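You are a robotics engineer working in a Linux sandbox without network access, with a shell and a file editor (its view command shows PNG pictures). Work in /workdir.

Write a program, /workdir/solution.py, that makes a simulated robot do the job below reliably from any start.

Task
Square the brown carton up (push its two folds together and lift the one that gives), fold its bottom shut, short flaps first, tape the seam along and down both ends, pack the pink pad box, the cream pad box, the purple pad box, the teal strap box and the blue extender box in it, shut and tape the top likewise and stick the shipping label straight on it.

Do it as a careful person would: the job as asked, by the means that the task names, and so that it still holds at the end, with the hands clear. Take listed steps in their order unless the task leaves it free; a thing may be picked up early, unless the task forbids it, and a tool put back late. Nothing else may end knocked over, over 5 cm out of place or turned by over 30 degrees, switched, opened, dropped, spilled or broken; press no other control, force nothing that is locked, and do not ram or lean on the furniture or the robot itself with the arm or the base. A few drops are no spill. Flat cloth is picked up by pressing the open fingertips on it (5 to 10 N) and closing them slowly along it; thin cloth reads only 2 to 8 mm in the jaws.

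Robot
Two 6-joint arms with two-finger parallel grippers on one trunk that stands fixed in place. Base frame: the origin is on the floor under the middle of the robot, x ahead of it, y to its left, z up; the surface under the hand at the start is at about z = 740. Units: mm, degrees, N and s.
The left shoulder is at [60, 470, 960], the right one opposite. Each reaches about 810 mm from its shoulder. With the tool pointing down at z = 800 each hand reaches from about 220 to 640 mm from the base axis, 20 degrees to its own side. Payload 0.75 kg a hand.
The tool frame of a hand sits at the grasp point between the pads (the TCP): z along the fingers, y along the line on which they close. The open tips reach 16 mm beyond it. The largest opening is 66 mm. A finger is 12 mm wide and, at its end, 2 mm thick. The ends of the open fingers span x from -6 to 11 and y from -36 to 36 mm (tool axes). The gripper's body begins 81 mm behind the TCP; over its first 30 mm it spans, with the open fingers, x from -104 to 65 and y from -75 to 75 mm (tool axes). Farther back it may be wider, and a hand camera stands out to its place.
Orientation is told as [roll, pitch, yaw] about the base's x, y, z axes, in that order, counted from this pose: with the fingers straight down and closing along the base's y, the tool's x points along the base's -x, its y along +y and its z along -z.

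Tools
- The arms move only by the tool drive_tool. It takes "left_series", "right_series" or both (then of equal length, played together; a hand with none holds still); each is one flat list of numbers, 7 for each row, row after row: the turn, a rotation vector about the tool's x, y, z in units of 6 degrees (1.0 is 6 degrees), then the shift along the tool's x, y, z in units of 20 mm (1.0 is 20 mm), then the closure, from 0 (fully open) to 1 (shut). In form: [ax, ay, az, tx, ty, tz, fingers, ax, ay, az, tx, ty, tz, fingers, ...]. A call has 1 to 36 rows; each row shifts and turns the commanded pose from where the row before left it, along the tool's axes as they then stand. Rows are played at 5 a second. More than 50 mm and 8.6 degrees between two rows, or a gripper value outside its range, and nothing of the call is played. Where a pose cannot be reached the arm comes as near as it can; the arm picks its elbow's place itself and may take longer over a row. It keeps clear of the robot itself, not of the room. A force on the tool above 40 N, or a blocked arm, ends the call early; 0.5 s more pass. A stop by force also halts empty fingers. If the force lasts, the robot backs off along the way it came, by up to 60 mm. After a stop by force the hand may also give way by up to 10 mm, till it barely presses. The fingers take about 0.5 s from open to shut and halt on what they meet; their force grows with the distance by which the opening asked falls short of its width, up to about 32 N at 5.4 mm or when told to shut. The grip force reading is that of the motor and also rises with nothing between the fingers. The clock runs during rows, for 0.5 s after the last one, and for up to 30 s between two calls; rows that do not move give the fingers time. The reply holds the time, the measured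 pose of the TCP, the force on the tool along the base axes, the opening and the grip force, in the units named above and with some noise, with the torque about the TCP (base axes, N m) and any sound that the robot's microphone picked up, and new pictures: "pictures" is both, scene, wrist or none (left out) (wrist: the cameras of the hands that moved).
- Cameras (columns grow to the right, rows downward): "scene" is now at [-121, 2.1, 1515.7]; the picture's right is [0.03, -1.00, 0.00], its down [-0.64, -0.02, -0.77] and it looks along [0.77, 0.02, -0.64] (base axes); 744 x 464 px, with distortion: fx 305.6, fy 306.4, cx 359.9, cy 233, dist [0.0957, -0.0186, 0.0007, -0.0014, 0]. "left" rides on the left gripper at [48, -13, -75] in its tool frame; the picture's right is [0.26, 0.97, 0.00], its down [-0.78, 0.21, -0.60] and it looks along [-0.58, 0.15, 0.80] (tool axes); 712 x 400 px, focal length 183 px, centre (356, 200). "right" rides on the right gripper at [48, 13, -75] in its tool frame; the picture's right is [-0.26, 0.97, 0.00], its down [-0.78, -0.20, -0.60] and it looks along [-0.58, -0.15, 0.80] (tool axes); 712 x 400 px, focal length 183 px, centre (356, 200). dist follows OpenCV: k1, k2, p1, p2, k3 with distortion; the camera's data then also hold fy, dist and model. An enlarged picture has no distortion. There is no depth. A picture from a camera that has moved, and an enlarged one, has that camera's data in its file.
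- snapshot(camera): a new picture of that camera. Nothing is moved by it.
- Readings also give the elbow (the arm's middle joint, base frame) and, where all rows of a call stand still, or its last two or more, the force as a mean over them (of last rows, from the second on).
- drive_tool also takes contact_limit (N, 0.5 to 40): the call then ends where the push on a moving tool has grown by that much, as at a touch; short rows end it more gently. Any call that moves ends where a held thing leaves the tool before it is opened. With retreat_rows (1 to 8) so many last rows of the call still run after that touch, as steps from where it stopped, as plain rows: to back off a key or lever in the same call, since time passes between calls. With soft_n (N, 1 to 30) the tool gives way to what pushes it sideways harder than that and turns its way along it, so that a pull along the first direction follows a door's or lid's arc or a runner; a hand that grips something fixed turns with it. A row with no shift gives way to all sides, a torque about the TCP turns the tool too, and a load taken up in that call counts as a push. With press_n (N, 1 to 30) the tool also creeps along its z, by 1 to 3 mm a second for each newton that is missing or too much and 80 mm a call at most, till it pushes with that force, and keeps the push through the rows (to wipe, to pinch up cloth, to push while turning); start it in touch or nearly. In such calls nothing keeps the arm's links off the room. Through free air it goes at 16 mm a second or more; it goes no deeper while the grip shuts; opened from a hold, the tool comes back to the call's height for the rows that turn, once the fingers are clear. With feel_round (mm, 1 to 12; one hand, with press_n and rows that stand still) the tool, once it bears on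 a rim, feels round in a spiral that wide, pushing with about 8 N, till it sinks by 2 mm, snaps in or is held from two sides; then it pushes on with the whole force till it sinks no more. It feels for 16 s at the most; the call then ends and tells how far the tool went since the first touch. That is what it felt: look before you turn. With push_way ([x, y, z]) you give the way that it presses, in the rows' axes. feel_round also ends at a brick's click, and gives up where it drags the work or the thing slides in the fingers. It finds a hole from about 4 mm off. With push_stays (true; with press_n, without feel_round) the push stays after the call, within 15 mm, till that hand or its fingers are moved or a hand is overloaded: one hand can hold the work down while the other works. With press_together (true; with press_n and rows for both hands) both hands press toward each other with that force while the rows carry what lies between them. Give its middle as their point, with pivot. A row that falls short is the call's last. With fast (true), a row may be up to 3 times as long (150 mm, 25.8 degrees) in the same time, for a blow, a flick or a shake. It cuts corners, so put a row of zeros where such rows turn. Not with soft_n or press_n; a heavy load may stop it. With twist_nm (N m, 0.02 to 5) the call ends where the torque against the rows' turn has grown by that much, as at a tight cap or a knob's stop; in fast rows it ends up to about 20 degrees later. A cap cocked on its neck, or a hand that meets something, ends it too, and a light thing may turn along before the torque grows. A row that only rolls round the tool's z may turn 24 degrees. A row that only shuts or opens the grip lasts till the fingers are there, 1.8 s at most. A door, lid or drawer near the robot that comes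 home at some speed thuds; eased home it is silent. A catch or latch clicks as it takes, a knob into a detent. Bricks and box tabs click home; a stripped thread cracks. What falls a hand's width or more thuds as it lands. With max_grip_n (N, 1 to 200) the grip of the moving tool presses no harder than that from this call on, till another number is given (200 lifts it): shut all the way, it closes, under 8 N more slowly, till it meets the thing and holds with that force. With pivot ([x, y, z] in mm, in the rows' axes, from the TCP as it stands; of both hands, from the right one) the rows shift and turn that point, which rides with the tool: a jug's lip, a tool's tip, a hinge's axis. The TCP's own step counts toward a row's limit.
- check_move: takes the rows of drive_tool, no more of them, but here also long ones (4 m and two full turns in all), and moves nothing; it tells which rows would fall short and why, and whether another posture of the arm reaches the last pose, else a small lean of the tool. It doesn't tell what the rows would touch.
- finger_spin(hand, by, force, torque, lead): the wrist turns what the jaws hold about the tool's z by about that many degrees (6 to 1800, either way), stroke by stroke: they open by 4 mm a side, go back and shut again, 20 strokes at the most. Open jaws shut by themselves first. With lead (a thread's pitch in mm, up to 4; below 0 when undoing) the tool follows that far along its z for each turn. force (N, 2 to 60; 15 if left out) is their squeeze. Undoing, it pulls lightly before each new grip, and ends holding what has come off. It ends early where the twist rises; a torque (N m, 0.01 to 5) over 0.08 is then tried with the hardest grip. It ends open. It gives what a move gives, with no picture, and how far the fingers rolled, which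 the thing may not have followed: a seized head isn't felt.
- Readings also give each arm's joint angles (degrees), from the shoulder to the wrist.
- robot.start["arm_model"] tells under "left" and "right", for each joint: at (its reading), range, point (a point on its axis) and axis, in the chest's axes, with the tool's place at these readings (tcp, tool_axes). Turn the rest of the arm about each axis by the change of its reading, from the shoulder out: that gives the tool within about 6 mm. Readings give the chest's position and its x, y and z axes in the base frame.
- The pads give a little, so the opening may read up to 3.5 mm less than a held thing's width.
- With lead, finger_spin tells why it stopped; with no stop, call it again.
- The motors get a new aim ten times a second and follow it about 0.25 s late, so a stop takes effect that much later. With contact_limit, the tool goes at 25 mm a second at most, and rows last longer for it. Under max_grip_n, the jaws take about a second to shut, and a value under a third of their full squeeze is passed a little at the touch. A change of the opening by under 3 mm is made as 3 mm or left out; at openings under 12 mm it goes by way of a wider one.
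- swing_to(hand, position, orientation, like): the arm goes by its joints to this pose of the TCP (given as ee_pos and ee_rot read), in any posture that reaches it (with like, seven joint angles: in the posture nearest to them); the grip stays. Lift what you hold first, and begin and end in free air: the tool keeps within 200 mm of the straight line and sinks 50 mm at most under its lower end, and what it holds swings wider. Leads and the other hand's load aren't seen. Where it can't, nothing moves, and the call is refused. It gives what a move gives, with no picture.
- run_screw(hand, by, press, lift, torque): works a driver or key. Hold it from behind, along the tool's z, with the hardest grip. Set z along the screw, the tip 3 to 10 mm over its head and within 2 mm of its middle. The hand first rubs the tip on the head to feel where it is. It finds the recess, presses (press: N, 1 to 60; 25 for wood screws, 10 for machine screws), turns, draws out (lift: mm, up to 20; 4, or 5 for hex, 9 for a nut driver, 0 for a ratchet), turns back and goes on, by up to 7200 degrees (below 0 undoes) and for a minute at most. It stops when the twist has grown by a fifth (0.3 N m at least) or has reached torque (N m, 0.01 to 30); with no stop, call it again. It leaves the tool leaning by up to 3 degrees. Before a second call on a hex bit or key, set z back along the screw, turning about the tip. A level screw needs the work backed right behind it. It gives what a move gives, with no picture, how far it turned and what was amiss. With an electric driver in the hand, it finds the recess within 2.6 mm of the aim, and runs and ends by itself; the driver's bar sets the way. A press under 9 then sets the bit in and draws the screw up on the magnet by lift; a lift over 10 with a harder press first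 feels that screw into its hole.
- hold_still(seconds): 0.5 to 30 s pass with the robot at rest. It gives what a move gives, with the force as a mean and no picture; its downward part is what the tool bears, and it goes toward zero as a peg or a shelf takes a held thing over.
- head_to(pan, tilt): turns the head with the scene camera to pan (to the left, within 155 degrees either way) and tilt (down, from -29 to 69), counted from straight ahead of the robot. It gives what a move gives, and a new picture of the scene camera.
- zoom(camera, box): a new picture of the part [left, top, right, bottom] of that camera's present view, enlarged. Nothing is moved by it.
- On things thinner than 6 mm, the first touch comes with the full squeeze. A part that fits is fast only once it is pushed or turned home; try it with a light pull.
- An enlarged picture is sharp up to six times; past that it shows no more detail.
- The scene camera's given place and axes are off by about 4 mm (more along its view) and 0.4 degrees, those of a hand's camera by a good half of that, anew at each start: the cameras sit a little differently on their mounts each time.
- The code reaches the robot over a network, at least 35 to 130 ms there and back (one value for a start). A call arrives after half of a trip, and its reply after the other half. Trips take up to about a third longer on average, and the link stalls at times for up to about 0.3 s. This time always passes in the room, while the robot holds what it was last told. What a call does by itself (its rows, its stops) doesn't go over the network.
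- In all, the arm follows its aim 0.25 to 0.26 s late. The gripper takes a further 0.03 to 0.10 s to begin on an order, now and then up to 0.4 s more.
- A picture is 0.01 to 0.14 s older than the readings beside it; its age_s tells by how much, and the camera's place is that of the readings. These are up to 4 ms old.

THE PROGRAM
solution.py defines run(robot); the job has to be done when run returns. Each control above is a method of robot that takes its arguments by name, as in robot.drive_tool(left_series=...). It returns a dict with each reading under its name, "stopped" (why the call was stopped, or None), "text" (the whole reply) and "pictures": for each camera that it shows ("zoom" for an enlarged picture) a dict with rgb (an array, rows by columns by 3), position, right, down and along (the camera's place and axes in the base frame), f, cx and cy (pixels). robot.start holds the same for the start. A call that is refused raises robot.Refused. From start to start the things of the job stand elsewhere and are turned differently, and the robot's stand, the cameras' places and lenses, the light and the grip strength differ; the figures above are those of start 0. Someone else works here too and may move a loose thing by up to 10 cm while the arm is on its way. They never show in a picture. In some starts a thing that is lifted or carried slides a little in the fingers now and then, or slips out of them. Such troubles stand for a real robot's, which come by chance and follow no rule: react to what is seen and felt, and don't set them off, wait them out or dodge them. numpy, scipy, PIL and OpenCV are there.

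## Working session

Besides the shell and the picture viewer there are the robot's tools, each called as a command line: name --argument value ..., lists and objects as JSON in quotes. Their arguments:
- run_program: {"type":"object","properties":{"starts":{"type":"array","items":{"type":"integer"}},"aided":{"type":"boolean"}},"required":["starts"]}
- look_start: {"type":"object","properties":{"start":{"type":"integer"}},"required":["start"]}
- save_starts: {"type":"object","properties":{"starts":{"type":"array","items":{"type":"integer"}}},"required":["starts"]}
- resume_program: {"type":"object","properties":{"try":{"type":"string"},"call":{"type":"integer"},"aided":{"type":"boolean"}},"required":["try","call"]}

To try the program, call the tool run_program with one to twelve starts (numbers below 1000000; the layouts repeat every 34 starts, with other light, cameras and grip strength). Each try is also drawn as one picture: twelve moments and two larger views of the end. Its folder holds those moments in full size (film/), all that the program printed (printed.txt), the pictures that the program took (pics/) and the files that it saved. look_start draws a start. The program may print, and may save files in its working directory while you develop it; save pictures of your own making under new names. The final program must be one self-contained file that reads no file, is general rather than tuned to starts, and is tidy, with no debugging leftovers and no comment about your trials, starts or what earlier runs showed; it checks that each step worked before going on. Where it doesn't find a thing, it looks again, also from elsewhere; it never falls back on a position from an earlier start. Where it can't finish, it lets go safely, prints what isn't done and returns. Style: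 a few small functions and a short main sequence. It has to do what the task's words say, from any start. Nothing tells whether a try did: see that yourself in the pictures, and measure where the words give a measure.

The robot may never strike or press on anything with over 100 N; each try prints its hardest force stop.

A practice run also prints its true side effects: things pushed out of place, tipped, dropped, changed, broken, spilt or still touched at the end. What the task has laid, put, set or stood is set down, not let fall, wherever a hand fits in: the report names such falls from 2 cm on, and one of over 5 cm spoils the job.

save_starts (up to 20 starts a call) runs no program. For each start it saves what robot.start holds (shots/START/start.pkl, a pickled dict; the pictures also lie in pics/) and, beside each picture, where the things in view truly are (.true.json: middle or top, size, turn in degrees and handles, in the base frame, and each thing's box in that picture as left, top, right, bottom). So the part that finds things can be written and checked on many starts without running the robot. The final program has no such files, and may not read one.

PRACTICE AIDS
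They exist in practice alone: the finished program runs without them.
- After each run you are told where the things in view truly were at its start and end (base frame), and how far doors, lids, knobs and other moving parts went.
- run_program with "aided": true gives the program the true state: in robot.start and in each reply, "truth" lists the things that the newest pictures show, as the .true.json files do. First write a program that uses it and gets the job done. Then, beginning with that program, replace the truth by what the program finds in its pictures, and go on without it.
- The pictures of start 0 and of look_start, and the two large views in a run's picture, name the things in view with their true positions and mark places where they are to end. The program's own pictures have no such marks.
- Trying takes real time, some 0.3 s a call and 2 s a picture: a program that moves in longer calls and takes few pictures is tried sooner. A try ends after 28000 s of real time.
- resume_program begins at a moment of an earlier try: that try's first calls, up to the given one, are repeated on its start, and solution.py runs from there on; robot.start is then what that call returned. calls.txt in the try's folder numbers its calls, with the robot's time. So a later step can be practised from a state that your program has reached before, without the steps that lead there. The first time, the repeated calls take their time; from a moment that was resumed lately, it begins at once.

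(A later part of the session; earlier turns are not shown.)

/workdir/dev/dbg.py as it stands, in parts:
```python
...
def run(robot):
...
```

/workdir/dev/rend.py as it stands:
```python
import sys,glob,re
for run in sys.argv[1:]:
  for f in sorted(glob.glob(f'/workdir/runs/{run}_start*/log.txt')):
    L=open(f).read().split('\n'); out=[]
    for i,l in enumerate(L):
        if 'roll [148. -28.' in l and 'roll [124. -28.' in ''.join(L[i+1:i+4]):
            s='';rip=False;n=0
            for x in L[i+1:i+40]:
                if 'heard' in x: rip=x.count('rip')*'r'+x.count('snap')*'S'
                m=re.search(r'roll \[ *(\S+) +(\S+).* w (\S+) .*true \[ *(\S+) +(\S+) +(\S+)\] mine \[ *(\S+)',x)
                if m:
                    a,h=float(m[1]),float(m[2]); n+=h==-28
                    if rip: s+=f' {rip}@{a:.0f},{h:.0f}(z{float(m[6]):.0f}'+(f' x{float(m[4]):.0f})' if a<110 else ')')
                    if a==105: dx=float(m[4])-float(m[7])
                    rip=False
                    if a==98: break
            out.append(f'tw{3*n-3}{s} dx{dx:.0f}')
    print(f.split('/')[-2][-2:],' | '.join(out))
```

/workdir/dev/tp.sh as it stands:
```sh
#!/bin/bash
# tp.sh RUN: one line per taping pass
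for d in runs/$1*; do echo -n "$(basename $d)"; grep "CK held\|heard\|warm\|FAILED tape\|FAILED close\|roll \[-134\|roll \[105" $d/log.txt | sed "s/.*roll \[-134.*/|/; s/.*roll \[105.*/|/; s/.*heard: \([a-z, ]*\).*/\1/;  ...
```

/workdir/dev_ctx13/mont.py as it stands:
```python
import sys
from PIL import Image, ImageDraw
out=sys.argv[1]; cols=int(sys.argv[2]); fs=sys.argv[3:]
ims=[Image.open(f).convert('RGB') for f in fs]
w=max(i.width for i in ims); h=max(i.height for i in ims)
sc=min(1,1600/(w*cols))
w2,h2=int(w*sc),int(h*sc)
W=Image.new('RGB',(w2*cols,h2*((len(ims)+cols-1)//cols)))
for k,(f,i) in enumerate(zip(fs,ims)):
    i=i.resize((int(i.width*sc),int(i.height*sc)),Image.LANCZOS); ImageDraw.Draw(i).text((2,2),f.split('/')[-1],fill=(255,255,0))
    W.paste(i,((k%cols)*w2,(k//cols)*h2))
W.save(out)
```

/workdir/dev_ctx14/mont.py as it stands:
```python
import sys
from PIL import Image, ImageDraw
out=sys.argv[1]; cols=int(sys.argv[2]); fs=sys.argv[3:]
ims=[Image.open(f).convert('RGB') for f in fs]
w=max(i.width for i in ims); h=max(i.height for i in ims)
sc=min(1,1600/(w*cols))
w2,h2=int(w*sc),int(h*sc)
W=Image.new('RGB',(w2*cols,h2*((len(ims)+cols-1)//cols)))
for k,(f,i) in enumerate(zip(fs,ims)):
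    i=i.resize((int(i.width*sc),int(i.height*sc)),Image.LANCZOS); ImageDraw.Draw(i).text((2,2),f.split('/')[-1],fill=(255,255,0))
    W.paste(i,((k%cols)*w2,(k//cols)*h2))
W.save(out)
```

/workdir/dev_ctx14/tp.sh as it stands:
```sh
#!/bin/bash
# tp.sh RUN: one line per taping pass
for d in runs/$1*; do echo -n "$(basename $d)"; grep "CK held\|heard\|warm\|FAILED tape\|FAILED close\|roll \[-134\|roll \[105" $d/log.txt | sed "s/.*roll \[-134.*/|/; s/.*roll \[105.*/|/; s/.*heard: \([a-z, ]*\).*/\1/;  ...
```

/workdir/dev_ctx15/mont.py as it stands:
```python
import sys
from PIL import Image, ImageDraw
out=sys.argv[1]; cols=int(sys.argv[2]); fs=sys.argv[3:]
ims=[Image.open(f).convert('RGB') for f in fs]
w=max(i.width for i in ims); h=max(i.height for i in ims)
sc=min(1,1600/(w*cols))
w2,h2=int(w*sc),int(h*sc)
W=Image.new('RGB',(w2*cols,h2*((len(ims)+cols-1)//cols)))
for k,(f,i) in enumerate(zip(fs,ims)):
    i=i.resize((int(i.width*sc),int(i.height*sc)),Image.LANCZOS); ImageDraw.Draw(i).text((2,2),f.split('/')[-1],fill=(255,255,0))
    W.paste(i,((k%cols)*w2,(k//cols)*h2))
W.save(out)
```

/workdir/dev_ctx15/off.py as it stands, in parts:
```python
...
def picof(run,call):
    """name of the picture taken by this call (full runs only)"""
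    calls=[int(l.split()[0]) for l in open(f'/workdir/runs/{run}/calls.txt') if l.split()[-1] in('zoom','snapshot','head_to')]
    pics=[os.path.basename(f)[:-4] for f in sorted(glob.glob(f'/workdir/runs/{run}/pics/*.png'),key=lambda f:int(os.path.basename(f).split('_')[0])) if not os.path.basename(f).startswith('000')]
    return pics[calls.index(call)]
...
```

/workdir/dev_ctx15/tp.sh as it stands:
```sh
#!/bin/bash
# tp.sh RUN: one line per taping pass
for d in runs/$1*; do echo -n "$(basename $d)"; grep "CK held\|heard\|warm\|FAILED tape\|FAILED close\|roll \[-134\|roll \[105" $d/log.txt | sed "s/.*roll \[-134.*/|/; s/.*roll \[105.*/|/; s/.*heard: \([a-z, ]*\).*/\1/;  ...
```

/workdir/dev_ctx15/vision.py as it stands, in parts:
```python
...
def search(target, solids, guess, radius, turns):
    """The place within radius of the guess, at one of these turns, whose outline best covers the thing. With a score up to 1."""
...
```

```bash
cd /workdir && sed -n 776,790p runs/105_start94/calls.txt | tr '\n' ';'; grep -c REFUSED runs/105_start94/log.txt; python3 - <<'E'
exec(open('/workdir/dev/off.py').read())
f=lambda r,c:f'/workdir/runs/{r}/pics/{picof(r,c)}.png'
import subprocess
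calls=[int(l.split()[0]) for l in open(f'/workdir/runs/105_start94/calls.txt') if l.split()[-1] in('zoom','snapshot','head_to')]
c=[k for k in calls if 776<k<792]; print(c)
subprocess.run(['python3','dev/mont.py','view/a.png','2',f('105_start102',422),f('105_start102',495),f('105_start94',c[1]),f('105_start94',c[2])])
E
```

```text
776 1112.0 s swing_to;777 1112.0 s zoom;778 1112.3 s zoom;779 1112.5 s zoom;780 1114.0 s swing_to;781 1115.3 s swing_to;782 1115.3 s snapshot;783 1116.6 s swing_to;784 1117.9 s swing_to;785 1119.8 s swing_to;786 1122.2 s drive_tool;787 1122.3 s snapshot;788 1122.5 s snapshot;789 1123.6 s drive_tool;790 1125.0 s drive_tool;0
[777, 778, 779, 782, 787, 788]
```

View /workdir/view/a.png

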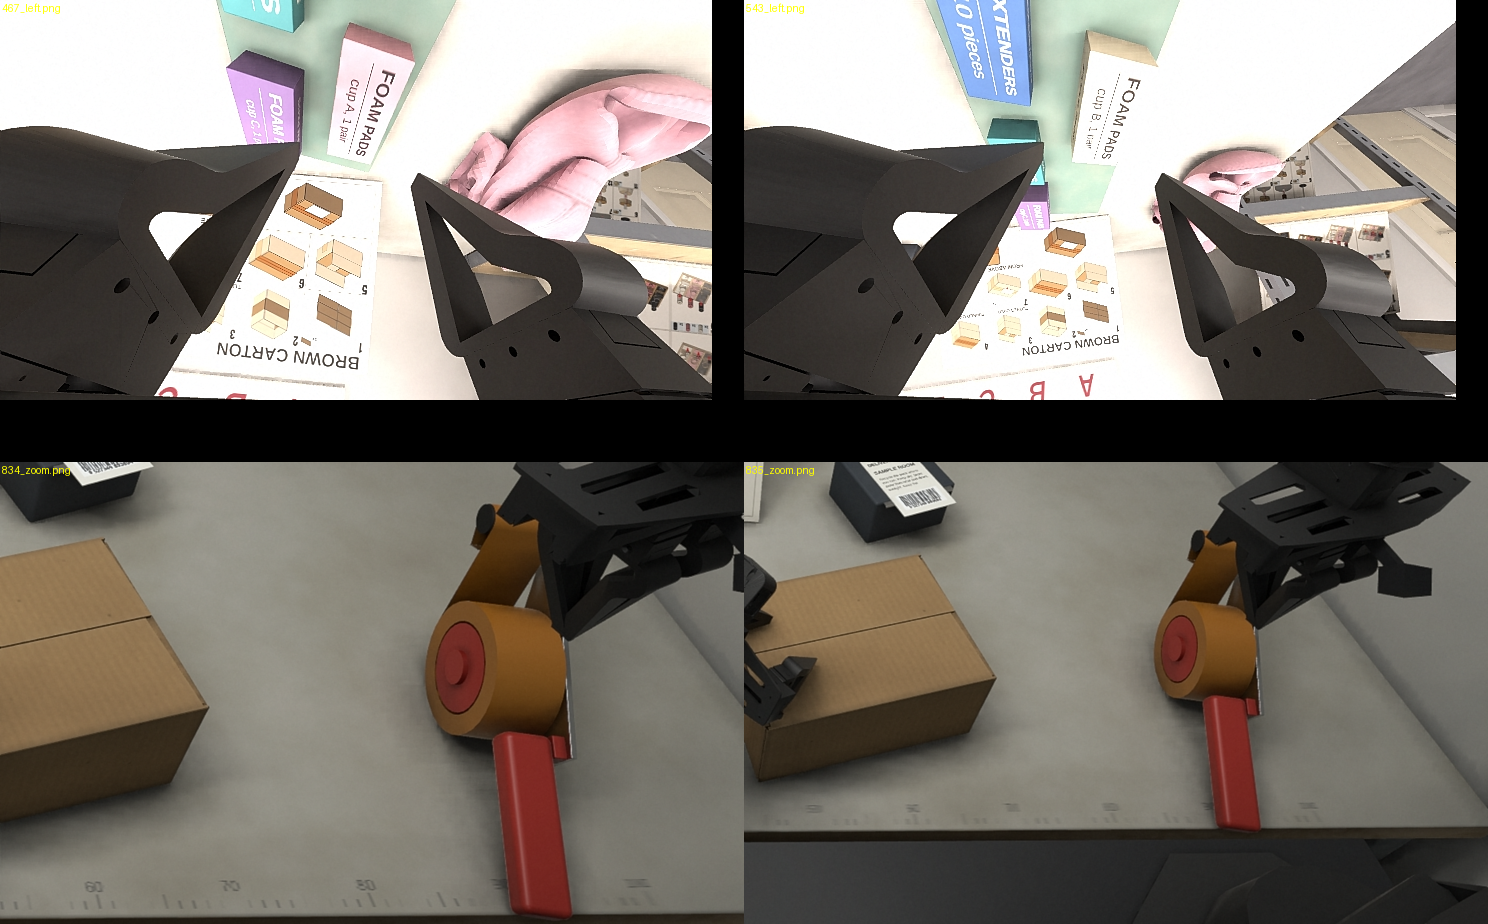

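```bash
cd /workdir && python3 - <<'E'
import glob,re,pickle,cv2,numpy as np
tot=0
for f in sorted(glob.glob('runs/*/log.txt'),key=lambda f:int(f.split('/')[1].split('_')[0])):
    L=open(f).read().split('\n'); n=sum('at gun' in l for l in L); tot+=n
    for i,l in enumerate(L):
        if "! " in l and 'left the tool' in l:
            prev=[x for x in L[max(0,i-6):i] if not ' ! ' in x][-1]
            nxt=[x for x in L[i:i+3] if 'FAILED' in x or 'EXC' in x]
            print(f.split('/')[1],l[:7],re.search(r'row \d+ \((\w+)',l)[0],'thud' in l,'|',re.sub(r' +',' ',prev[:60]),'|',nxt[0][7:28] if nxt else '')
print(tot)
v=[]
for f in glob.glob('runs/*/pics/000_scene.png'):
    im=cv2.imread(f); v.append(np.percentile(im[200:330,150:600].max(-1),80))
print(np.percentile(v,[0,10,50,90,100]))
E
```

```text
071_start5 [683]   row 10 (right False | [682] at [717.0, -289.0, 815.0] yaw -70.0 tilt 0 [741.0, -27 | XC  last):
074_start32 [522]   row 6 (left False | [520] at box L p[328.5 89.6 779. ] e[-1.1 0.3 -0. ] er[- | AILED pack a move was
080_start15 [591]   row 5 (left False | [589] at box L p[453.5 151.3 777.8] e[-1.2 0.9 -1.2] er[  | AILED pack a move was
080_start15 [1327]  row 4 (right True | [1314] roll [168. 110. 20.] w 21.9 F 15 miss [0. 0. 0.] | FAILED close a move w
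083_start24 [512]   row 2 (left False | [510] roll [-152. -4. 46.] w 30.4 l 52 t 23 m [-18. - | 
083_start24 [517]   row 10 (left False | [516] roll [-124. -38. 36.] w 25.0 l 45 t 23 m [ -1.  | 
083_start24 [624]   row 2 (left False | [622] roll [-152. -4. 46.] w 30.4 l 53 t 22 m [-18. - | 
083_start24 [629]   row 11 (left False | [628] roll [-124. -38. 36.] w 25.4 l 46 t 22 m [ -1.  | 
083_start24 [741]   row 9 (left False | [740] roll [-124. -38. 36.] w 34.3 l 50 t 24 m [ 11. - | 
083_start21 [774]   row 2 (left False | [765] roll [50. -2. 12.] w 28.9 l 35 t 4 m [-12. 0. -2. | 
094_start65 [471]   row 9 (right True | [463] where L p[ 218.8 400.7 1099.9] e[-1.2 0.7 -0.1] er | 
104_start90 [1115]  row 6 (right False | [1112] at gun pivot -0.1 O-err [5.6 0.4 0.2] w 45.7  | FAILED return_gun a m
105_start98 [436]   row 3 (left False | [435] at box L p[377.6 271.9 785. ] e[1.1 0.2 0.3] er[ 0.3 | AILED pack the cream 
105_start94 [275]   row 4 (right True | [266] roll [-120. -34. 42.] w 22.4 l 38 t 7 ax [ -2. -1 | AILED close a move wa
105_start100 [385]   row 4 (left False | [384] lifted (10, 22) 57.1 [517.0, 175.0, 826.0] yaw 2.0 t | AILED pack a move was
105_start100 [473]   row 1 (left False | [472] lifted (20, 12) 54.1 [373.0, 175.0, 767.0] yaw -3.0  | AILED pack a move was
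178
[130.  147.2 170.  189.  218. ]
```

```bash
cd /workdir && dev/tp.sh 105 | grep -v "^$" | tr '\n' ' ' | sed 's/105_start/\n/g; s/  */ /g; s/s=[0-9.]* l=[0-9.]* r=[0-9.]*//g' | cut -c1-170; echo; python3 dev/rend.py 105 | sed 's/ r@10[0-9],[^|]*dx/ dx/g; s/r@124,-28//g' | cut -c1-130; grep -h -B2 "force" runs/105_start9[79]/log.txt | cut -c1-220
```

```text
100 [193]bottom:rr|rrrrrrrrr|rrS  [759]top:rr|rrrrrrrrrr|rrS  
101 [252]bottom:rr|rrrrrrrrr|rrS  [837]top:rr|rrrrrrrrr|rrrS  
102 [193]bottom:rr|rrrrrrrrr|rrS  
103 [202]bottom:rr|rrrrrrrrr|rrS  [746]top:rr|rrrrrrrrrr|rrrS  
92 [196]bottom: F(a move was cut) F(a move was cut) F(a move was cut) F(tape_seam did ) [273]bottom+: F(a move was cut) F(a move was cut) F(a move was cut) F(tape_seam di
93 [251]bottom:rr|rrrrrrrrr|rrS  [712]top:rr|rrrrrrrrr|rrrS  
94 [195]bottom:rr|rrrrrrrrr|rrSthud F(a move was cut)  [776]top: F(the tape gun h) F(the tape gun h) F(the tape gun h) F(tape_seam did )  [890]top+: F(the tape gun h) F(t
95 [193]bottom:r|rrrrrrrrr|rrS  [719]top:rr|rrrrrrrrr|rrrS  
96 [193]bottom: F(a move was cut) F(a move was cut) F(a move was cut) F(tape_seam did ) [275]bottom+: F(a move was cut) F(a move was cut) F(a move was cut) F(tape_seam di
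97 [192]bottom:rr|rrrrrrrrr|rS  [766]top:rr|rrrrrrrrr|rrrS  
98 [194]bottom:rr|rrrrrrrrr|rrS  [775]top:rr|rrrrrrrrr|rrrS  
99 [193]bottom:rr|rrrrrrrrrr|rSrS  F(the tape does )  [369]bottom+:rr|rrrrrrrrr|rrrS  [957]top:rr|rrrrrrrrr|rrS  

00 tw3 (z-30) r@120,-9(z-14) dx-7 | tw0 (z-30) r@120,-9(z-17) dx-10
01 tw0 (z-28) r@120,-9(z-14) dx-7 | tw0 (z-25) r@120,-9(z-11) dx-10
02 tw0 (z-29) r@120,-9(z-13) dx-8
03 tw15 (z-29) r@120,-9(z-15) dx-11 | tw9 (z-26) r@120,-9(z-12) dx-9
92 
93 tw3 (z-30) r@120,-9(z-14) dx-10 | tw0 (z-30) r@120,-9(z-13) dx-9
94 tw0 (z-30) r@120,-9(z-14) dx-9
95 tw3 (z-33) dx-7 | tw0 (z-28) r@120,-9(z-12) dx-9
96 
97 tw3 (z-35) r@120,-6(z-15) dx-6 | tw0 (z-27) r@120,-9(z-12) dx-12
98 tw0 (z-34) r@120,-9(z-16) dx-6 | tw0 (z-29) r@120,-9(z-15) dx-8
99 tw3 (z-31) r@120,-9(z-15) dx-8 | tw3 (z-28) r@120,-9(z-13) dx-6 | tw0 (z-25) r@120,-9(z-12) r@98,-2(z13 x89) dx-8
[266]   ! drive_tool ['heard: rip']
[266]   roll [-124.   -1.   51.] w 22.0 l 48 t 9 ax [ -2. -15.] m [ 4.  1. 11.] true [-139.   -3.  -22.] mine [-130.   -0.  -14.] F 33
[267]   ! drive_tool ['stopped in row 3 (right hand): the force on the tool passed its limit at 40 N (the readings are from after the stop); the commanded pose is now the measured one']
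--
[260]   roll [-142.    0.   47.] w 21.8 l 47 t 9 ax [ -1. -14.] m [ 1. -1. 10.] true [-150.   -0.  -14.] mine [-144.    1.  -11.] F 16
[261]   roll [-138.    0.   48.] w 21.8 l 48 t 8 ax [ -1. -14.] m [ 0. -0.  9.] true [-144.   -3.  -12.] mine [-139.   -1.  -10.] F 35
[262]   ! drive_tool ['heard: rip', 'stopped in row 2 (right hand): the force on the tool passed its limit at 40 N (the readings are from after the stop); the commanded pose is now the measured one']
```

```bash
cd /workdir && sed -n '/CK held_bottom /,/roll \[ 75/p' runs/105_start95/log.txt | grep "roll \[\|heard" | cut -c1-150; grep -m3 warm runs/105_start95/log.txt; echo; sed -n '/roll \[-108/,/FAILED/p' runs/105_start99/log.txt | head -26 | cut -c1-170; sed -n '/roll \[-108/,/warm/p' runs/105_start97/log.txt | head -24 | cut -c1-170
```

```text
[211]   roll [148. -28.   9.] w 21.9 l 8 t -2 ax [-1.  1.] m [ 0. -0.  4.] true [137.  -2. -33.] mine [147.  -2. -32.] F 13
[213]   roll [124. -28.   9.] w 21.9 l 12 t 3 ax [ 4. -2.] m [-6.  1.  0.] true [130.  10. -33.] mine [137.   1. -28.] F 18
[214]   ! drive_tool ['heard: rip']
[214]   roll [124. -28.   9.] w 21.9 l 12 t 1 ax [ 0. -2.] m [-6.  0. -0.] true [132.   9. -33.] mine [133.   1. -28.] F 16
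[215]   roll [120. -17.   9.] w 22.2 l 12 t 1 ax [-1. -2.] m [-6. -0.  1.] true [129.   9. -23.] mine [126.   1. -18.] F 18
[216]   roll [120.  -9.   9.] w 22.5 l 12 t 2 ax [ 0. -2.] m [-5. -1.  3.] true [130.  12. -17.] mine [123.   2. -12.] F 15
[217]   roll [120. -11.   9.] w 22.8 l 12 t 2 ax [-2. -3.] m [-6. -1. -1.] true [131.  14. -16.] mine [118.   5. -10.] F 10
[218]   roll [120. -11.   9.] w 23.7 l 12 t 2 ax [-4. -3.] m [-6. -0. -1.] true [131.  13. -17.] mine [111.   6.  -9.] F 12
[219]   roll [120.  -9.   9.] w 24.0 l 11 t 2 ax [-4. -3.] m [-8.  1.  1.] true [131.  16. -16.] mine [106.   6.  -8.] F 16
[220]   roll [120.  -6.   9.] w 24.3 l 11 t 3 ax [-4. -3.] m [-8.  0.  1.] true [132.  17. -13.] mine [104.   7.  -5.] F 16
[221]   roll [120.  -4.  10.] w 22.8 l 15 t 4 ax [ 2. -4.] m [-2.  1.  1.] true [129.  15. -11.] mine [125.   1.  -5.] F 17
[222]   roll [128.   6.  12.] w 22.2 l 15 t 5 ax [ 3. -5.] m [-0.  0.  1.] true [131.  18.  -2.] mine [130.   0.   5.] F 13
[223]   roll [120.  22.  14.] w 22.2 l 16 t 5 ax [ 2. -5.] m [ 1. -0.  1.] true [117.  18.  13.] mine [117.   0.  21.] F 16
[226]   roll [105.  18.  12.] w 22.2 l 12 t 0 ax [2. 0.] m [ 1. -0.  1.] true [96.  1. 15.] mine [103.   0.  17.] F 18
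[227]   ! drive_tool ['heard: rip']
[227]   roll [103.   9.  12.] w 22.2 l 12 t 0 ax [2. 0.] m [ 0. -1. -5.] true [93.  1. 13.] mine [103.   5.  14.] F 12
[228]   roll [101.   3.  12.] w 22.2 l 12 t -0 ax [2. 0.] m [ -1.  -1. -11.] true [93.  1. 13.] mine [103.   5.  14.] F 18
[229]   roll [98. -2. 12.] w 22.2 l 12 t -0 ax [2. 0.] m [ -2.   0. -16.] true [91.  2. 13.] mine [102.   3.  14.] F 14
[231]   ! drive_tool ['heard: rip']
[231]   roll [75. -2. 12.] w 22.2 l 12 t -1 ax [2. 1.] m [ -3.   1. -16.] true [68. -1. 13.] mine [80. -1. 14.] F 11
[233]   ! drive_tool ['heard: rip']
[233]   roll [50. -2. 12.] w 22.2 l 12 t -1 ax [2. 1.] m [ -4.  -0. -16.] true [45. -2. 13.] mine [56. -0. 14.] F 11
[246]   ! drive_tool ['heard: rip']
[246]   roll [23. -2. 12.] w 22.2 l 13 t -0 ax [-0.  0.] m [ -4.  -1. -16.] true [22. -2. 13.] mine [29.  2. 14.] F 11
[248]   ! drive_tool ['heard: rip']
[248]   roll [-3. -2. 12.] w 22.2 l 13 t -0 ax [-0.  0.] m [ -4.  -1. -16.] true [-3. -2. 13.] mine [ 3.  1. 14.] F 13
[250]   ! drive_tool ['heard: rip']
[250]   roll [-29.  -2.  12.] w 22.2 l 12 t -1 ax [-2.  0.] m [ -4.  -1. -16.] true [-33.  -6.  13.] mine [-24.   1.  15.] F 13
[252]   ! drive_tool ['heard: rip']
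[252]   roll [-55.  -2.  12.] w 22.2 l 12 t 0 ax [0. 0.] m [ -3.  -1. -17.] true [-59.  -4.  13.] mine [-50.  -0.  15.] F 13
[254]   ! drive_tool ['heard: rip']
[254]   roll [-81.  -2.  12.] w 22.2 l 12 t 0 ax [0. 0.] m [ -5.  -0. -17.] true [-83.  -4.  13.] mine [-75.   2.  15.] F 13
[256]   ! drive_tool ['heard: rip']
[256]   roll [-108.   -2.   12.] w 22.2 l 12 t 0 ax [0. 0.] m [ -4.   1. -16.] true [-110.   -5.   13.] mine [-105.   -2.   14.] F 9
[257]   roll [-134.   14.   25.] w 21.9 l 23 t -2 ax [-0.  2.] m [3. 1. 6.] true [-150.  -15.    4.] mine [-137.   -3.    8.] F 26
[258]   roll [-144.    2.   46.] w 21.9 l 44 t 9 ax [ -1. -13.] m [ 2. -1.  6.] true [-158.  -12.  -13.] mine [-147.    1.   -5.] F 31
[260]   roll [-142.    0.   47.] w 21.9 l 47 t 10 ax [ -0. -14.] m [ 1. -1.  4.] true [-150.   -4.   -8.] mine [-144.    1.   -5.] F 4
[261]   roll [-138.   -2.   48.] w 21.9 l 48 t 9 ax [ -0. -14.] m [ 1. -0.  8.] true [-146.   -5.  -14.] mine [-139.    0.  -10.] F 14
[262]   roll [-124.   -2.   51.] w 21.9 l 49 t 8 ax [ -2. -14.] m [4. 1. 7.] true [-139.   -9.  -16.] mine [-131.    0.  -12.] F 32
[263]   roll [-124.   -2.   51.] w 21.9 l 49 t 7 ax [ -2. -14.] m [5. 2. 6.] true [-139.  -10.  -15.] mine [-129.   -1.   -9.] F 28
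[264]   ! drive_tool ['heard: rip']
[264]   roll [-124.   -2.   51.] w 22.2 l 48 t 6 ax [ -3. -13.] m [6. 2. 7.] true [-143.  -12.  -18.] mine [-128.   -3.   -7.] F 24
[265]   roll [-124.  -16.   51.] w 22.2 l 48 t 5 ax [ -3. -12.] m [ 6. -1.  5.] true [-142.  -12.  -30.] mine [-127.   -3.  -19.] F 10
[266]   roll [-124.  -24.   51.] w 22.2 l 49 t 4 ax [ -4. -11.] m [6. 1. 4.] true [-141.  -16.  -37.] mine [-126.   -5.  -26.] F 8
[267]   ! drive_tool ['heard: rip']
[267]   roll [-124.  -26.   51.] w 22.5 l 49 t 3 ax [ -5. -11.] m [6. 1. 5.] true [-141.  -16.  -41.] mine [-123.   -6.  -26.] F 20
[268]   ! drive_tool ['heard: snap']
[268]   roll [-120.  -34.   48.] w 22.8 l 44 t 3 ax [ -7. -12.] m [ 5. -3. 10.] true [-141.  -21.  -56.] mine [-122.   -0.  -42.] F 32
[738]   roll [148. -28.   9.] w 21.9 l 8 t -1 ax [-2.  1.] m [-0.  1.  2.] true [137.  -7. -31.] mine [147.  -1. -30.] F 4
[741]   ! drive_tool ['heard: rip']
[741]   roll [124. -28.   9.] w 21.9 l 12 t -0 ax [-1.  0.] m [-7. -0. -1.] true [132.  -4. -28.] mine [138.   1. -27.] F 16
[742]   roll [120. -17.   9.] w 22.2 l 13 t -0 ax [-2.  0.] m [-6. -0.  1.] true [132.  -4. -21.] mine [134.  -1. -18.] F 15
[743]   ! drive_tool ['heard: rip']
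[743]   roll [120.  -9.   9.] w 22.2 l 13 t 1 ax [-3. -1.] m [-6.  0.  1.] true [131.  -1. -12.] mine [131.   1. -10.] F 17
[744]   roll [120.  -6.   9.] w 22.2 l 14 t 1 ax [-3. -1.] m [-5. -0.  1.] true [133.  -1.  -9.] mine [130.   0.  -7.] F 15
[745]   roll [120.  -4.  10.] w 22.2 l 15 t 1 ax [-1. -1.] m [-4. -1. -3.] true [132.   2.  -2.] mine [130.   2.  -1.] F 16
[746]   roll [128.   6.  12.] w 22.2 l 14 t 1 ax [-2. -1.] m [ 0. -0. -1.] true [128.  -0.   5.] mine [130.   0.   7.] F 13
[747]   roll [120.  22.  14.] w 21.9 l 14 t 2 ax [-2. -2.] m [ 0.  1. -1.] true [111.   1.  20.] mine [119.  -0.  23.] F 15
[750]   roll [105.  18.  12.] w 21.9 l 12 t -0 ax [-1.  0.] m [ 0.  1. -1.] true [96. -3. 18.] mine [105.   1.  19.] F 15
[751]   ! drive_tool ['heard: rip']
[751]   roll [103.   9.  12.] w 21.9 l 12 t -0 ax [-1.  0.] m [ 1. -0. -4.] true [93. -3. 12.] mine [101.   1.  13.] F 6
[752]   roll [101.   3.  12.] w 21.9 l 12 t 0 ax [0. 0.] m [  0.  -2. -10.] true [92.  0. 12.] mine [102.   5.  13.] F 10
[753]   roll [98. -2. 12.] w 21.9 l 13 t 0 ax [-0.  0.] m [  0.  -1. -15.] true [91. -2. 12.] mine [101.   4.  13.] F 11
[755]   ! drive_tool ['heard: rip']
[755]   roll [75. -2. 12.] w 21.9 l 13 t -1 ax [0. 1.] m [ -1.  -0. -15.] true [70. -3. 11.] mine [80.  1. 13.] F 12
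[757]   ! drive_tool ['heard: rip']
[757]   roll [50. -2. 12.] w 21.9 l 13 t -0 ax [-2.  0.] m [ -1.  -1. -15.] true [44. -3. 12.] mine [55.  2. 13.] F 12
[770]   ! drive_tool ['heard: rip']
[770]   roll [23. -2. 12.] w 21.9 l 13 t -1 ax [-2.  0.] m [ -1.  -0. -14.] true [16. -4. 12.] mine [28.  1. 13.] F 11
[772]   ! drive_tool ['heard: rip']
[772]   roll [-3. -2. 12.] w 21.9 l 12 t -1 ax [1. 1.] m [ -1.  -0. -15.] true [-12.  -4.  12.] mine [ 1.  0. 13.] F 12
[774]   ! drive_tool ['heard: rip']
[774]   roll [-29.  -2.  12.] w 21.9 l 12 t -1 ax [-1.  0.] m [ -2.  -1. -15.] true [-38.  -4.  12.] mine [-24.   1.  13.] F 13
[776]   ! drive_tool ['heard: rip']
[776]   roll [-55.  -2.  12.] w 21.9 l 13 t -1 ax [1. 1.] m [ -1.   1. -15.] true [-63.  -7.  12.] mine [-52.  -2.  13.] F 12
[778]   ! drive_tool ['heard: rip']
[778]   roll [-81.  -2.  12.] w 21.9 l 13 t -1 ax [1. 1.] m [ -1.   1. -15.] true [-89.  -7.  12.] mine [-78.  -2.  13.] F 13
[780]   ! drive_tool ['heard: rip']
[780]   roll [-108.   -2.   12.] w 21.9 l 12 t -0 ax [0. 0.] m [ -1.  -1. -15.] true [-117.   -4.   12.] mine [-105.    1.   13.] F 14
[781]   roll [-134.   14.   25.] w 21.9 l 24 t -3 ax [-0.  3.] m [1. 3. 4.] true [-148.  -15.    8.] mine [-136.   -5.    9.] F 19
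[782]   roll [-144.    2.   46.] w 21.9 l 45 t 8 ax [ -2. -13.] m [0. 0. 6.] true [-160.  -12.  -11.] mine [-146.   -1.   -5.] F 22
[784]   roll [-142.    0.   47.] w 21.9 l 46 t 10 ax [ -0. -14.] m [ 0. -0.  5.] true [-155.   -0.  -10.] mine [-144.   -0.   -7.] F 5
[785]   roll [-138.   -1.   48.] w 21.9 l 48 t 9 ax [ -0. -14.] m [-0.  0.  6.] true [-149.   -0.  -12.] mine [-139.    0.   -8.] F 8
[786]   roll [-124.   -1.   51.] w 21.9 l 49 t 9 ax [ -0. -14.] m [ 1. -0.  4.] true [-140.    2.  -11.] mine [-129.    1.   -7.] F 4
[787]   roll [-124.   -1.   51.] w 21.9 l 49 t 8 ax [ -1. -14.] m [2. 3. 4.] true [-140.   -1.  -12.] mine [-127.   -2.   -6.] F 18
[788]   roll [-124.   -1.   51.] w 22.2 l 50 t 7 ax [ -1. -13.] m [3. 1. 4.] true [-139.   -0.  -12.] mine [-125.   -2.   -4.] F 17
[789]   ! drive_tool ['heard: rip']
[789]   roll [-124.   -1.   51.] w 22.5 l 50 t 6 ax [ -2. -12.] m [4. 0. 4.] true [-141.   -2.  -13.] mine [-122.   -3.   -1.] F 17
[790]   ! drive_tool ['heard: rip']
[790]   roll [-124.  -16.   51.] w 22.5 l 50 t 6 ax [ -2. -12.] m [ 4. -1.  2.] true [-141.   -1.  -26.] mine [-122.   -3.  -13.] F 9
[791]   ! drive_tool ['heard: rip']
[791]   roll [-120.  -34.   48.] w 22.5 l 46 t 7 ax [ -3. -13.] m [ 3. -1.  6.] true [-138.   -3.  -49.] mine [-120.   -2.  -38.] F 27
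[792]   ! drive_tool ['heard: snap']
[792]   roll [-120.  -34.   42.] w 22.5 l 40 t 5 ax [-2. -9.] m [5. 1. 7.] true [-140.   -7.  -49.] mine [-121.   -4.  -40.] F 27
[290]   warm scene ['1.02' '1.19' '0.45']
[293]   warm left ['1.02' '1.08' '0.53']
[299]   warm right ['1.04' '1.09' '0.54']

[256]   roll [-108.   -2.   12.] w 22.0 l 13 t -0 ax [-1.  0.] m [ -4.   1. -16.] true [-109.   -6.   13.] mine [-104.   -1.   14.] F 18
[257]   roll [-134.   14.   25.] w 21.7 l 24 t -2 ax [0. 2.] m [1. 1. 4.] true [-146.  -12.    9.] mine [-137.   -3.   10.] F 30
[258]   roll [-144.    2.   46.] w 21.8 l 46 t 8 ax [ -1. -13.] m [2. 0. 6.] true [-155.  -10.   -8.] mine [-148.   -0.   -5.] F 27
[259]   grip [ 2.7  1.2 -2.5 -0.6 -2.   0.5] 0.55 n 11 pivot 0.5 O-err [ 1.1 -1.7  3.6] w 21.8 
[260]   roll [-142.    0.   47.] w 21.8 l 47 t 9 ax [ -1. -14.] m [ 1. -1. 10.] true [-150.   -0.  -14.] mine [-144.    1.  -11.] F 16
[261]   roll [-138.    0.   48.] w 21.8 l 48 t 8 ax [ -1. -14.] m [ 0. -0.  9.] true [-144.   -3.  -12.] mine [-139.   -1.  -10.] F 35
[262]   ! drive_tool ['heard: rip', 'stopped in row 2 (right hand): the force on the tool passed its limit at 40 N (the readings are from after the stop); the commanded p
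[262]   roll [-124.    0.   51.] w 21.7 l 49 t 9 ax [ -1. -15.] m [0. 0. 0.] true [-141.   -2.  -21.] mine [-136.   -1.  -18.] F 28
[263]   roll [-124.    0.   51.] w 21.7 l 51 t 8 ax [ -1. -14.] m [ 1.  2. -3.] true [-141.    1.    0.] mine [-124.   -1.    3.] F 12
[264]   roll [-124.    0.   51.] w 21.7 l 52 t 8 ax [ -1. -13.] m [ -4.  -0. -11.] true [-134.    4.   11.] mine [-116.   -3.   14.] F 34
[265]   roll [-124.    0.   51.] w 21.7 l 54 t 8 ax [  1. -11.] m [ -2.   0. -11.] true [-132.    6.   13.] mine [-115.   -5.   17.] F 35
[266]   roll [-124.    0.   51.] w 21.7 l 55 t 7 ax [  1. -11.] m [ -1.   0. -10.] true [-128.    7.   15.] mine [-112.   -5.   19.] F 35
[267]   roll [-124.    0.   51.] w 21.7 l 57 t 7 ax [ 2. -9.] m [ -2.  -1. -10.] true [-124.   10.   20.] mine [-108.   -5.   22.] F 34
[268]   roll [-124.    0.   51.] w 21.7 l 59 t 7 ax [ 3. -8.] m [ -1.  -0. -10.] true [-120.   12.   25.] mine [-104.   -7.   26.] F 34
[269]   roll [-124.    0.   51.] w 21.7 l 60 t 7 ax [ 3. -7.] m [ -3.   0. -11.] true [-116.   13.   27.] mine [-100.   -9.   30.] F 31
[270]   roll [-124.    0.   51.] w 21.7 l 62 t 7 ax [ 3. -6.] m [ -4.   0. -12.] true [-111.   14.   33.] mine [-95. -10.  36.] F 29
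[271]   roll [-124.    0.   51.] w 21.7 l 63 t 7 ax [ 5. -5.] m [ -3.  -0. -11.] true [-109.   18.   35.] mine [-92. -10.  38.] F 26
[272]   roll [-124.    0.   51.] w 21.7 l 65 t 7 ax [ 5. -4.] m [-3.  0. -2.] true [-105.   18.   32.] mine [-89. -11.  34.] F 14
[273]   roll [-124.    0.   51.] w 21.7 l 66 t 6 ax [ 5. -2.] m [-4.  0. -2.] true [-101.   20.   36.] mine [-84. -12.  39.] F 8
[274]   roll [-124.    0.   51.] w 21.7 l 68 t 7 ax [ 6. -2.] m [-6.  2. -5.] true [-97.  23.  43.] mine [-80. -14.  45.] F 6
[275]   ! drive_tool ['heard: snap']
[275]   roll [-124.    0.   51.] w 21.7 l 70 t 6 ax [6. 0.] m [-7.  1.  2.] true [-92.  25.  40.] mine [-76. -13.  43.] F 16
[276]   roll [-124.  -16.   51.] w 21.7 l 63 t 6 ax [ 4. -5.] m [ -1.  -2. -10.] true [-110.   17.   19.] mine [-94.  -9.  22.] F 7
[277]   roll [-124.  -24.   51.] w 21.7 l 65 t 7 ax [ 5. -4.] m [-0.  0. -9.] true [-109.   18.   14.] mine [-93. -11.  16.] F 33
[278]   roll [-124.  -26.   51.] w 21.7 l 65 t 7 ax [ 5. -4.] m [ -1.  -1. -11.] true [-107.   23.   15.] mine [-91. -10.  19.] F 33
[279]   roll [-124.  -20.   51.] w 21.7 l 67 t 7 ax [ 6. -2.] m [ -2.  -0. -12.] true [-101.   22.   28.] mine [-86. -11.  29.] F 14
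[260]   roll [-108.   -2.   12.] w 21.7 l 12 t -2 ax [-2.  1.] m [ -5.  -0. -18.] true [-109.   -4.   13.] mine [-102.   -0.   16.] F 16
[261]   roll [-134.   14.   25.] w 21.7 l 23 t -3 ax [-3.  2.] m [2. 2. 5.] true [-147.  -14.    6.] mine [-137.   -3.    8.] F 29
[262]   roll [-144.    2.   46.] w 21.7 l 44 t 8 ax [ -3. -13.] m [-5. -1.  7.] true [-149.   -7.  -13.] mine [-140.    1.   -6.] F 17
[263]   grip [ 1.3 -0.9  4.7 -0.7 -0.7 -0.9] 0.58 n 1 pivot 0.3 O-err [ 3.4 -1.1  6.8] w 21.7 
[264]   roll [-142.    0.   47.] w 21.7 l 47 t 9 ax [ -1. -14.] m [ 1. -0.  5.] true [-148.   -2.  -10.] mine [-144.    1.   -6.] F 28
[265]   roll [-138.   -1.   48.] w 21.7 l 47 t 9 ax [ -1. -14.] m [2. 0. 8.] true [-147.   -2.  -15.] mine [-141.    0.  -10.] F 13
[266]   ! drive_tool ['heard: rip']
[266]   roll [-124.   -1.   51.] w 22.0 l 48 t 9 ax [ -2. -15.] m [ 4.  1. 11.] true [-139.   -3.  -22.] mine [-130.   -0.  -14.] F 33
[267]   ! drive_tool ['stopped in row 3 (right hand): the force on the tool passed its limit at 40 N (the readings are from after the stop); the commanded pose is now the
[267]   roll [-124.  -16.   51.] w 21.7 l 48 t 9 ax [ -1. -14.] m [0. 0. 0.] true [-141.   -1.  -40.] mine [-131.   -1.  -31.] F 9
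[268]   roll [-124.  -24.   51.] w 21.7 l 49 t 8 ax [ -1. -14.] m [ 0.  1. -4.] true [-140.   -0.  -29.] mine [-124.   -2.  -21.] F 38
[269]   roll [-124.  -26.   51.] w 21.7 l 51 t 8 ax [  0. -13.] m [-1.  0. -5.] true [-140.    1.  -26.] mine [-119.   -2.  -18.] F 19
[270]   roll [-124.  -20.   51.] w 21.7 l 51 t 8 ax [  1. -12.] m [ -0.  -1. -10.] true [-140.    4.  -16.] mine [-118.   -2.   -6.] F 21
[271]   roll [-124.  -26.   51.] w 21.7 l 53 t 8 ax [  2. -11.] m [ -0.   1. -12.] true [-141.    3.  -15.] mine [-114.   -5.   -6.] F 7
[272]   roll [-124.  -22.   51.] w 21.7 l 56 t 7 ax [ 4. -9.] m [  1.  -1. -10.] true [-141.    5.   -8.] mine [-108.   -6.    2.] F 15
[273]   roll [-120.  -34.   48.] w 21.7 l 45 t 9 ax [ -0. -14.] m [ 1. -0. -3.] true [-156.   -8.  -40.] mine [-123.   -1.  -32.] F 35
[274]   roll [-120.  -34.   42.] w 21.7 l 39 t 8 ax [ -1. -12.] m [ 1. -1. -4.] true [-156.   -8.  -39.] mine [-122.    0.  -31.] F 31
[275]   roll [-120.  -34.   34.] w 21.7 l 31 t 4 ax [-1. -6.] m [-1.  1. -5.] true [-156.  -12.  -36.] mine [-121.   -2.  -30.] F 28
[276]   roll [-120.  -34.   26.] w 21.7 l 23 t -0 ax [-1. -1.] m [ 0. -1. -4.] true [-158.  -10.  -36.] mine [-123.    1.  -31.] F 24
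[277]   roll [-120.  -34.   18.] w 21.7 l 14 t -1 ax [-1.  0.] m [-1.  1. -5.] true [-159.  -12.  -34.] mine [-121.   -1.  -29.] F 21
[278]   ! drive_tool ['heard: snap']
[288]   grip [-5.6 -0.8  2.  -0.9 -1.1 -0.3] 0.76 n 1 pivot 0.2 O-err [-6.3 -4.1 -2.4] w 21.7 
[291]   down pivot -6.4 O-err [ -2.   -1.5 -11.1] w 21.7  [441.0, -575.0, 770.0] yaw 5.0 tilt 2
[296]   locate tape gun scene [ 482.5 -560.8    5.1] score 0.84 match 0.94
```

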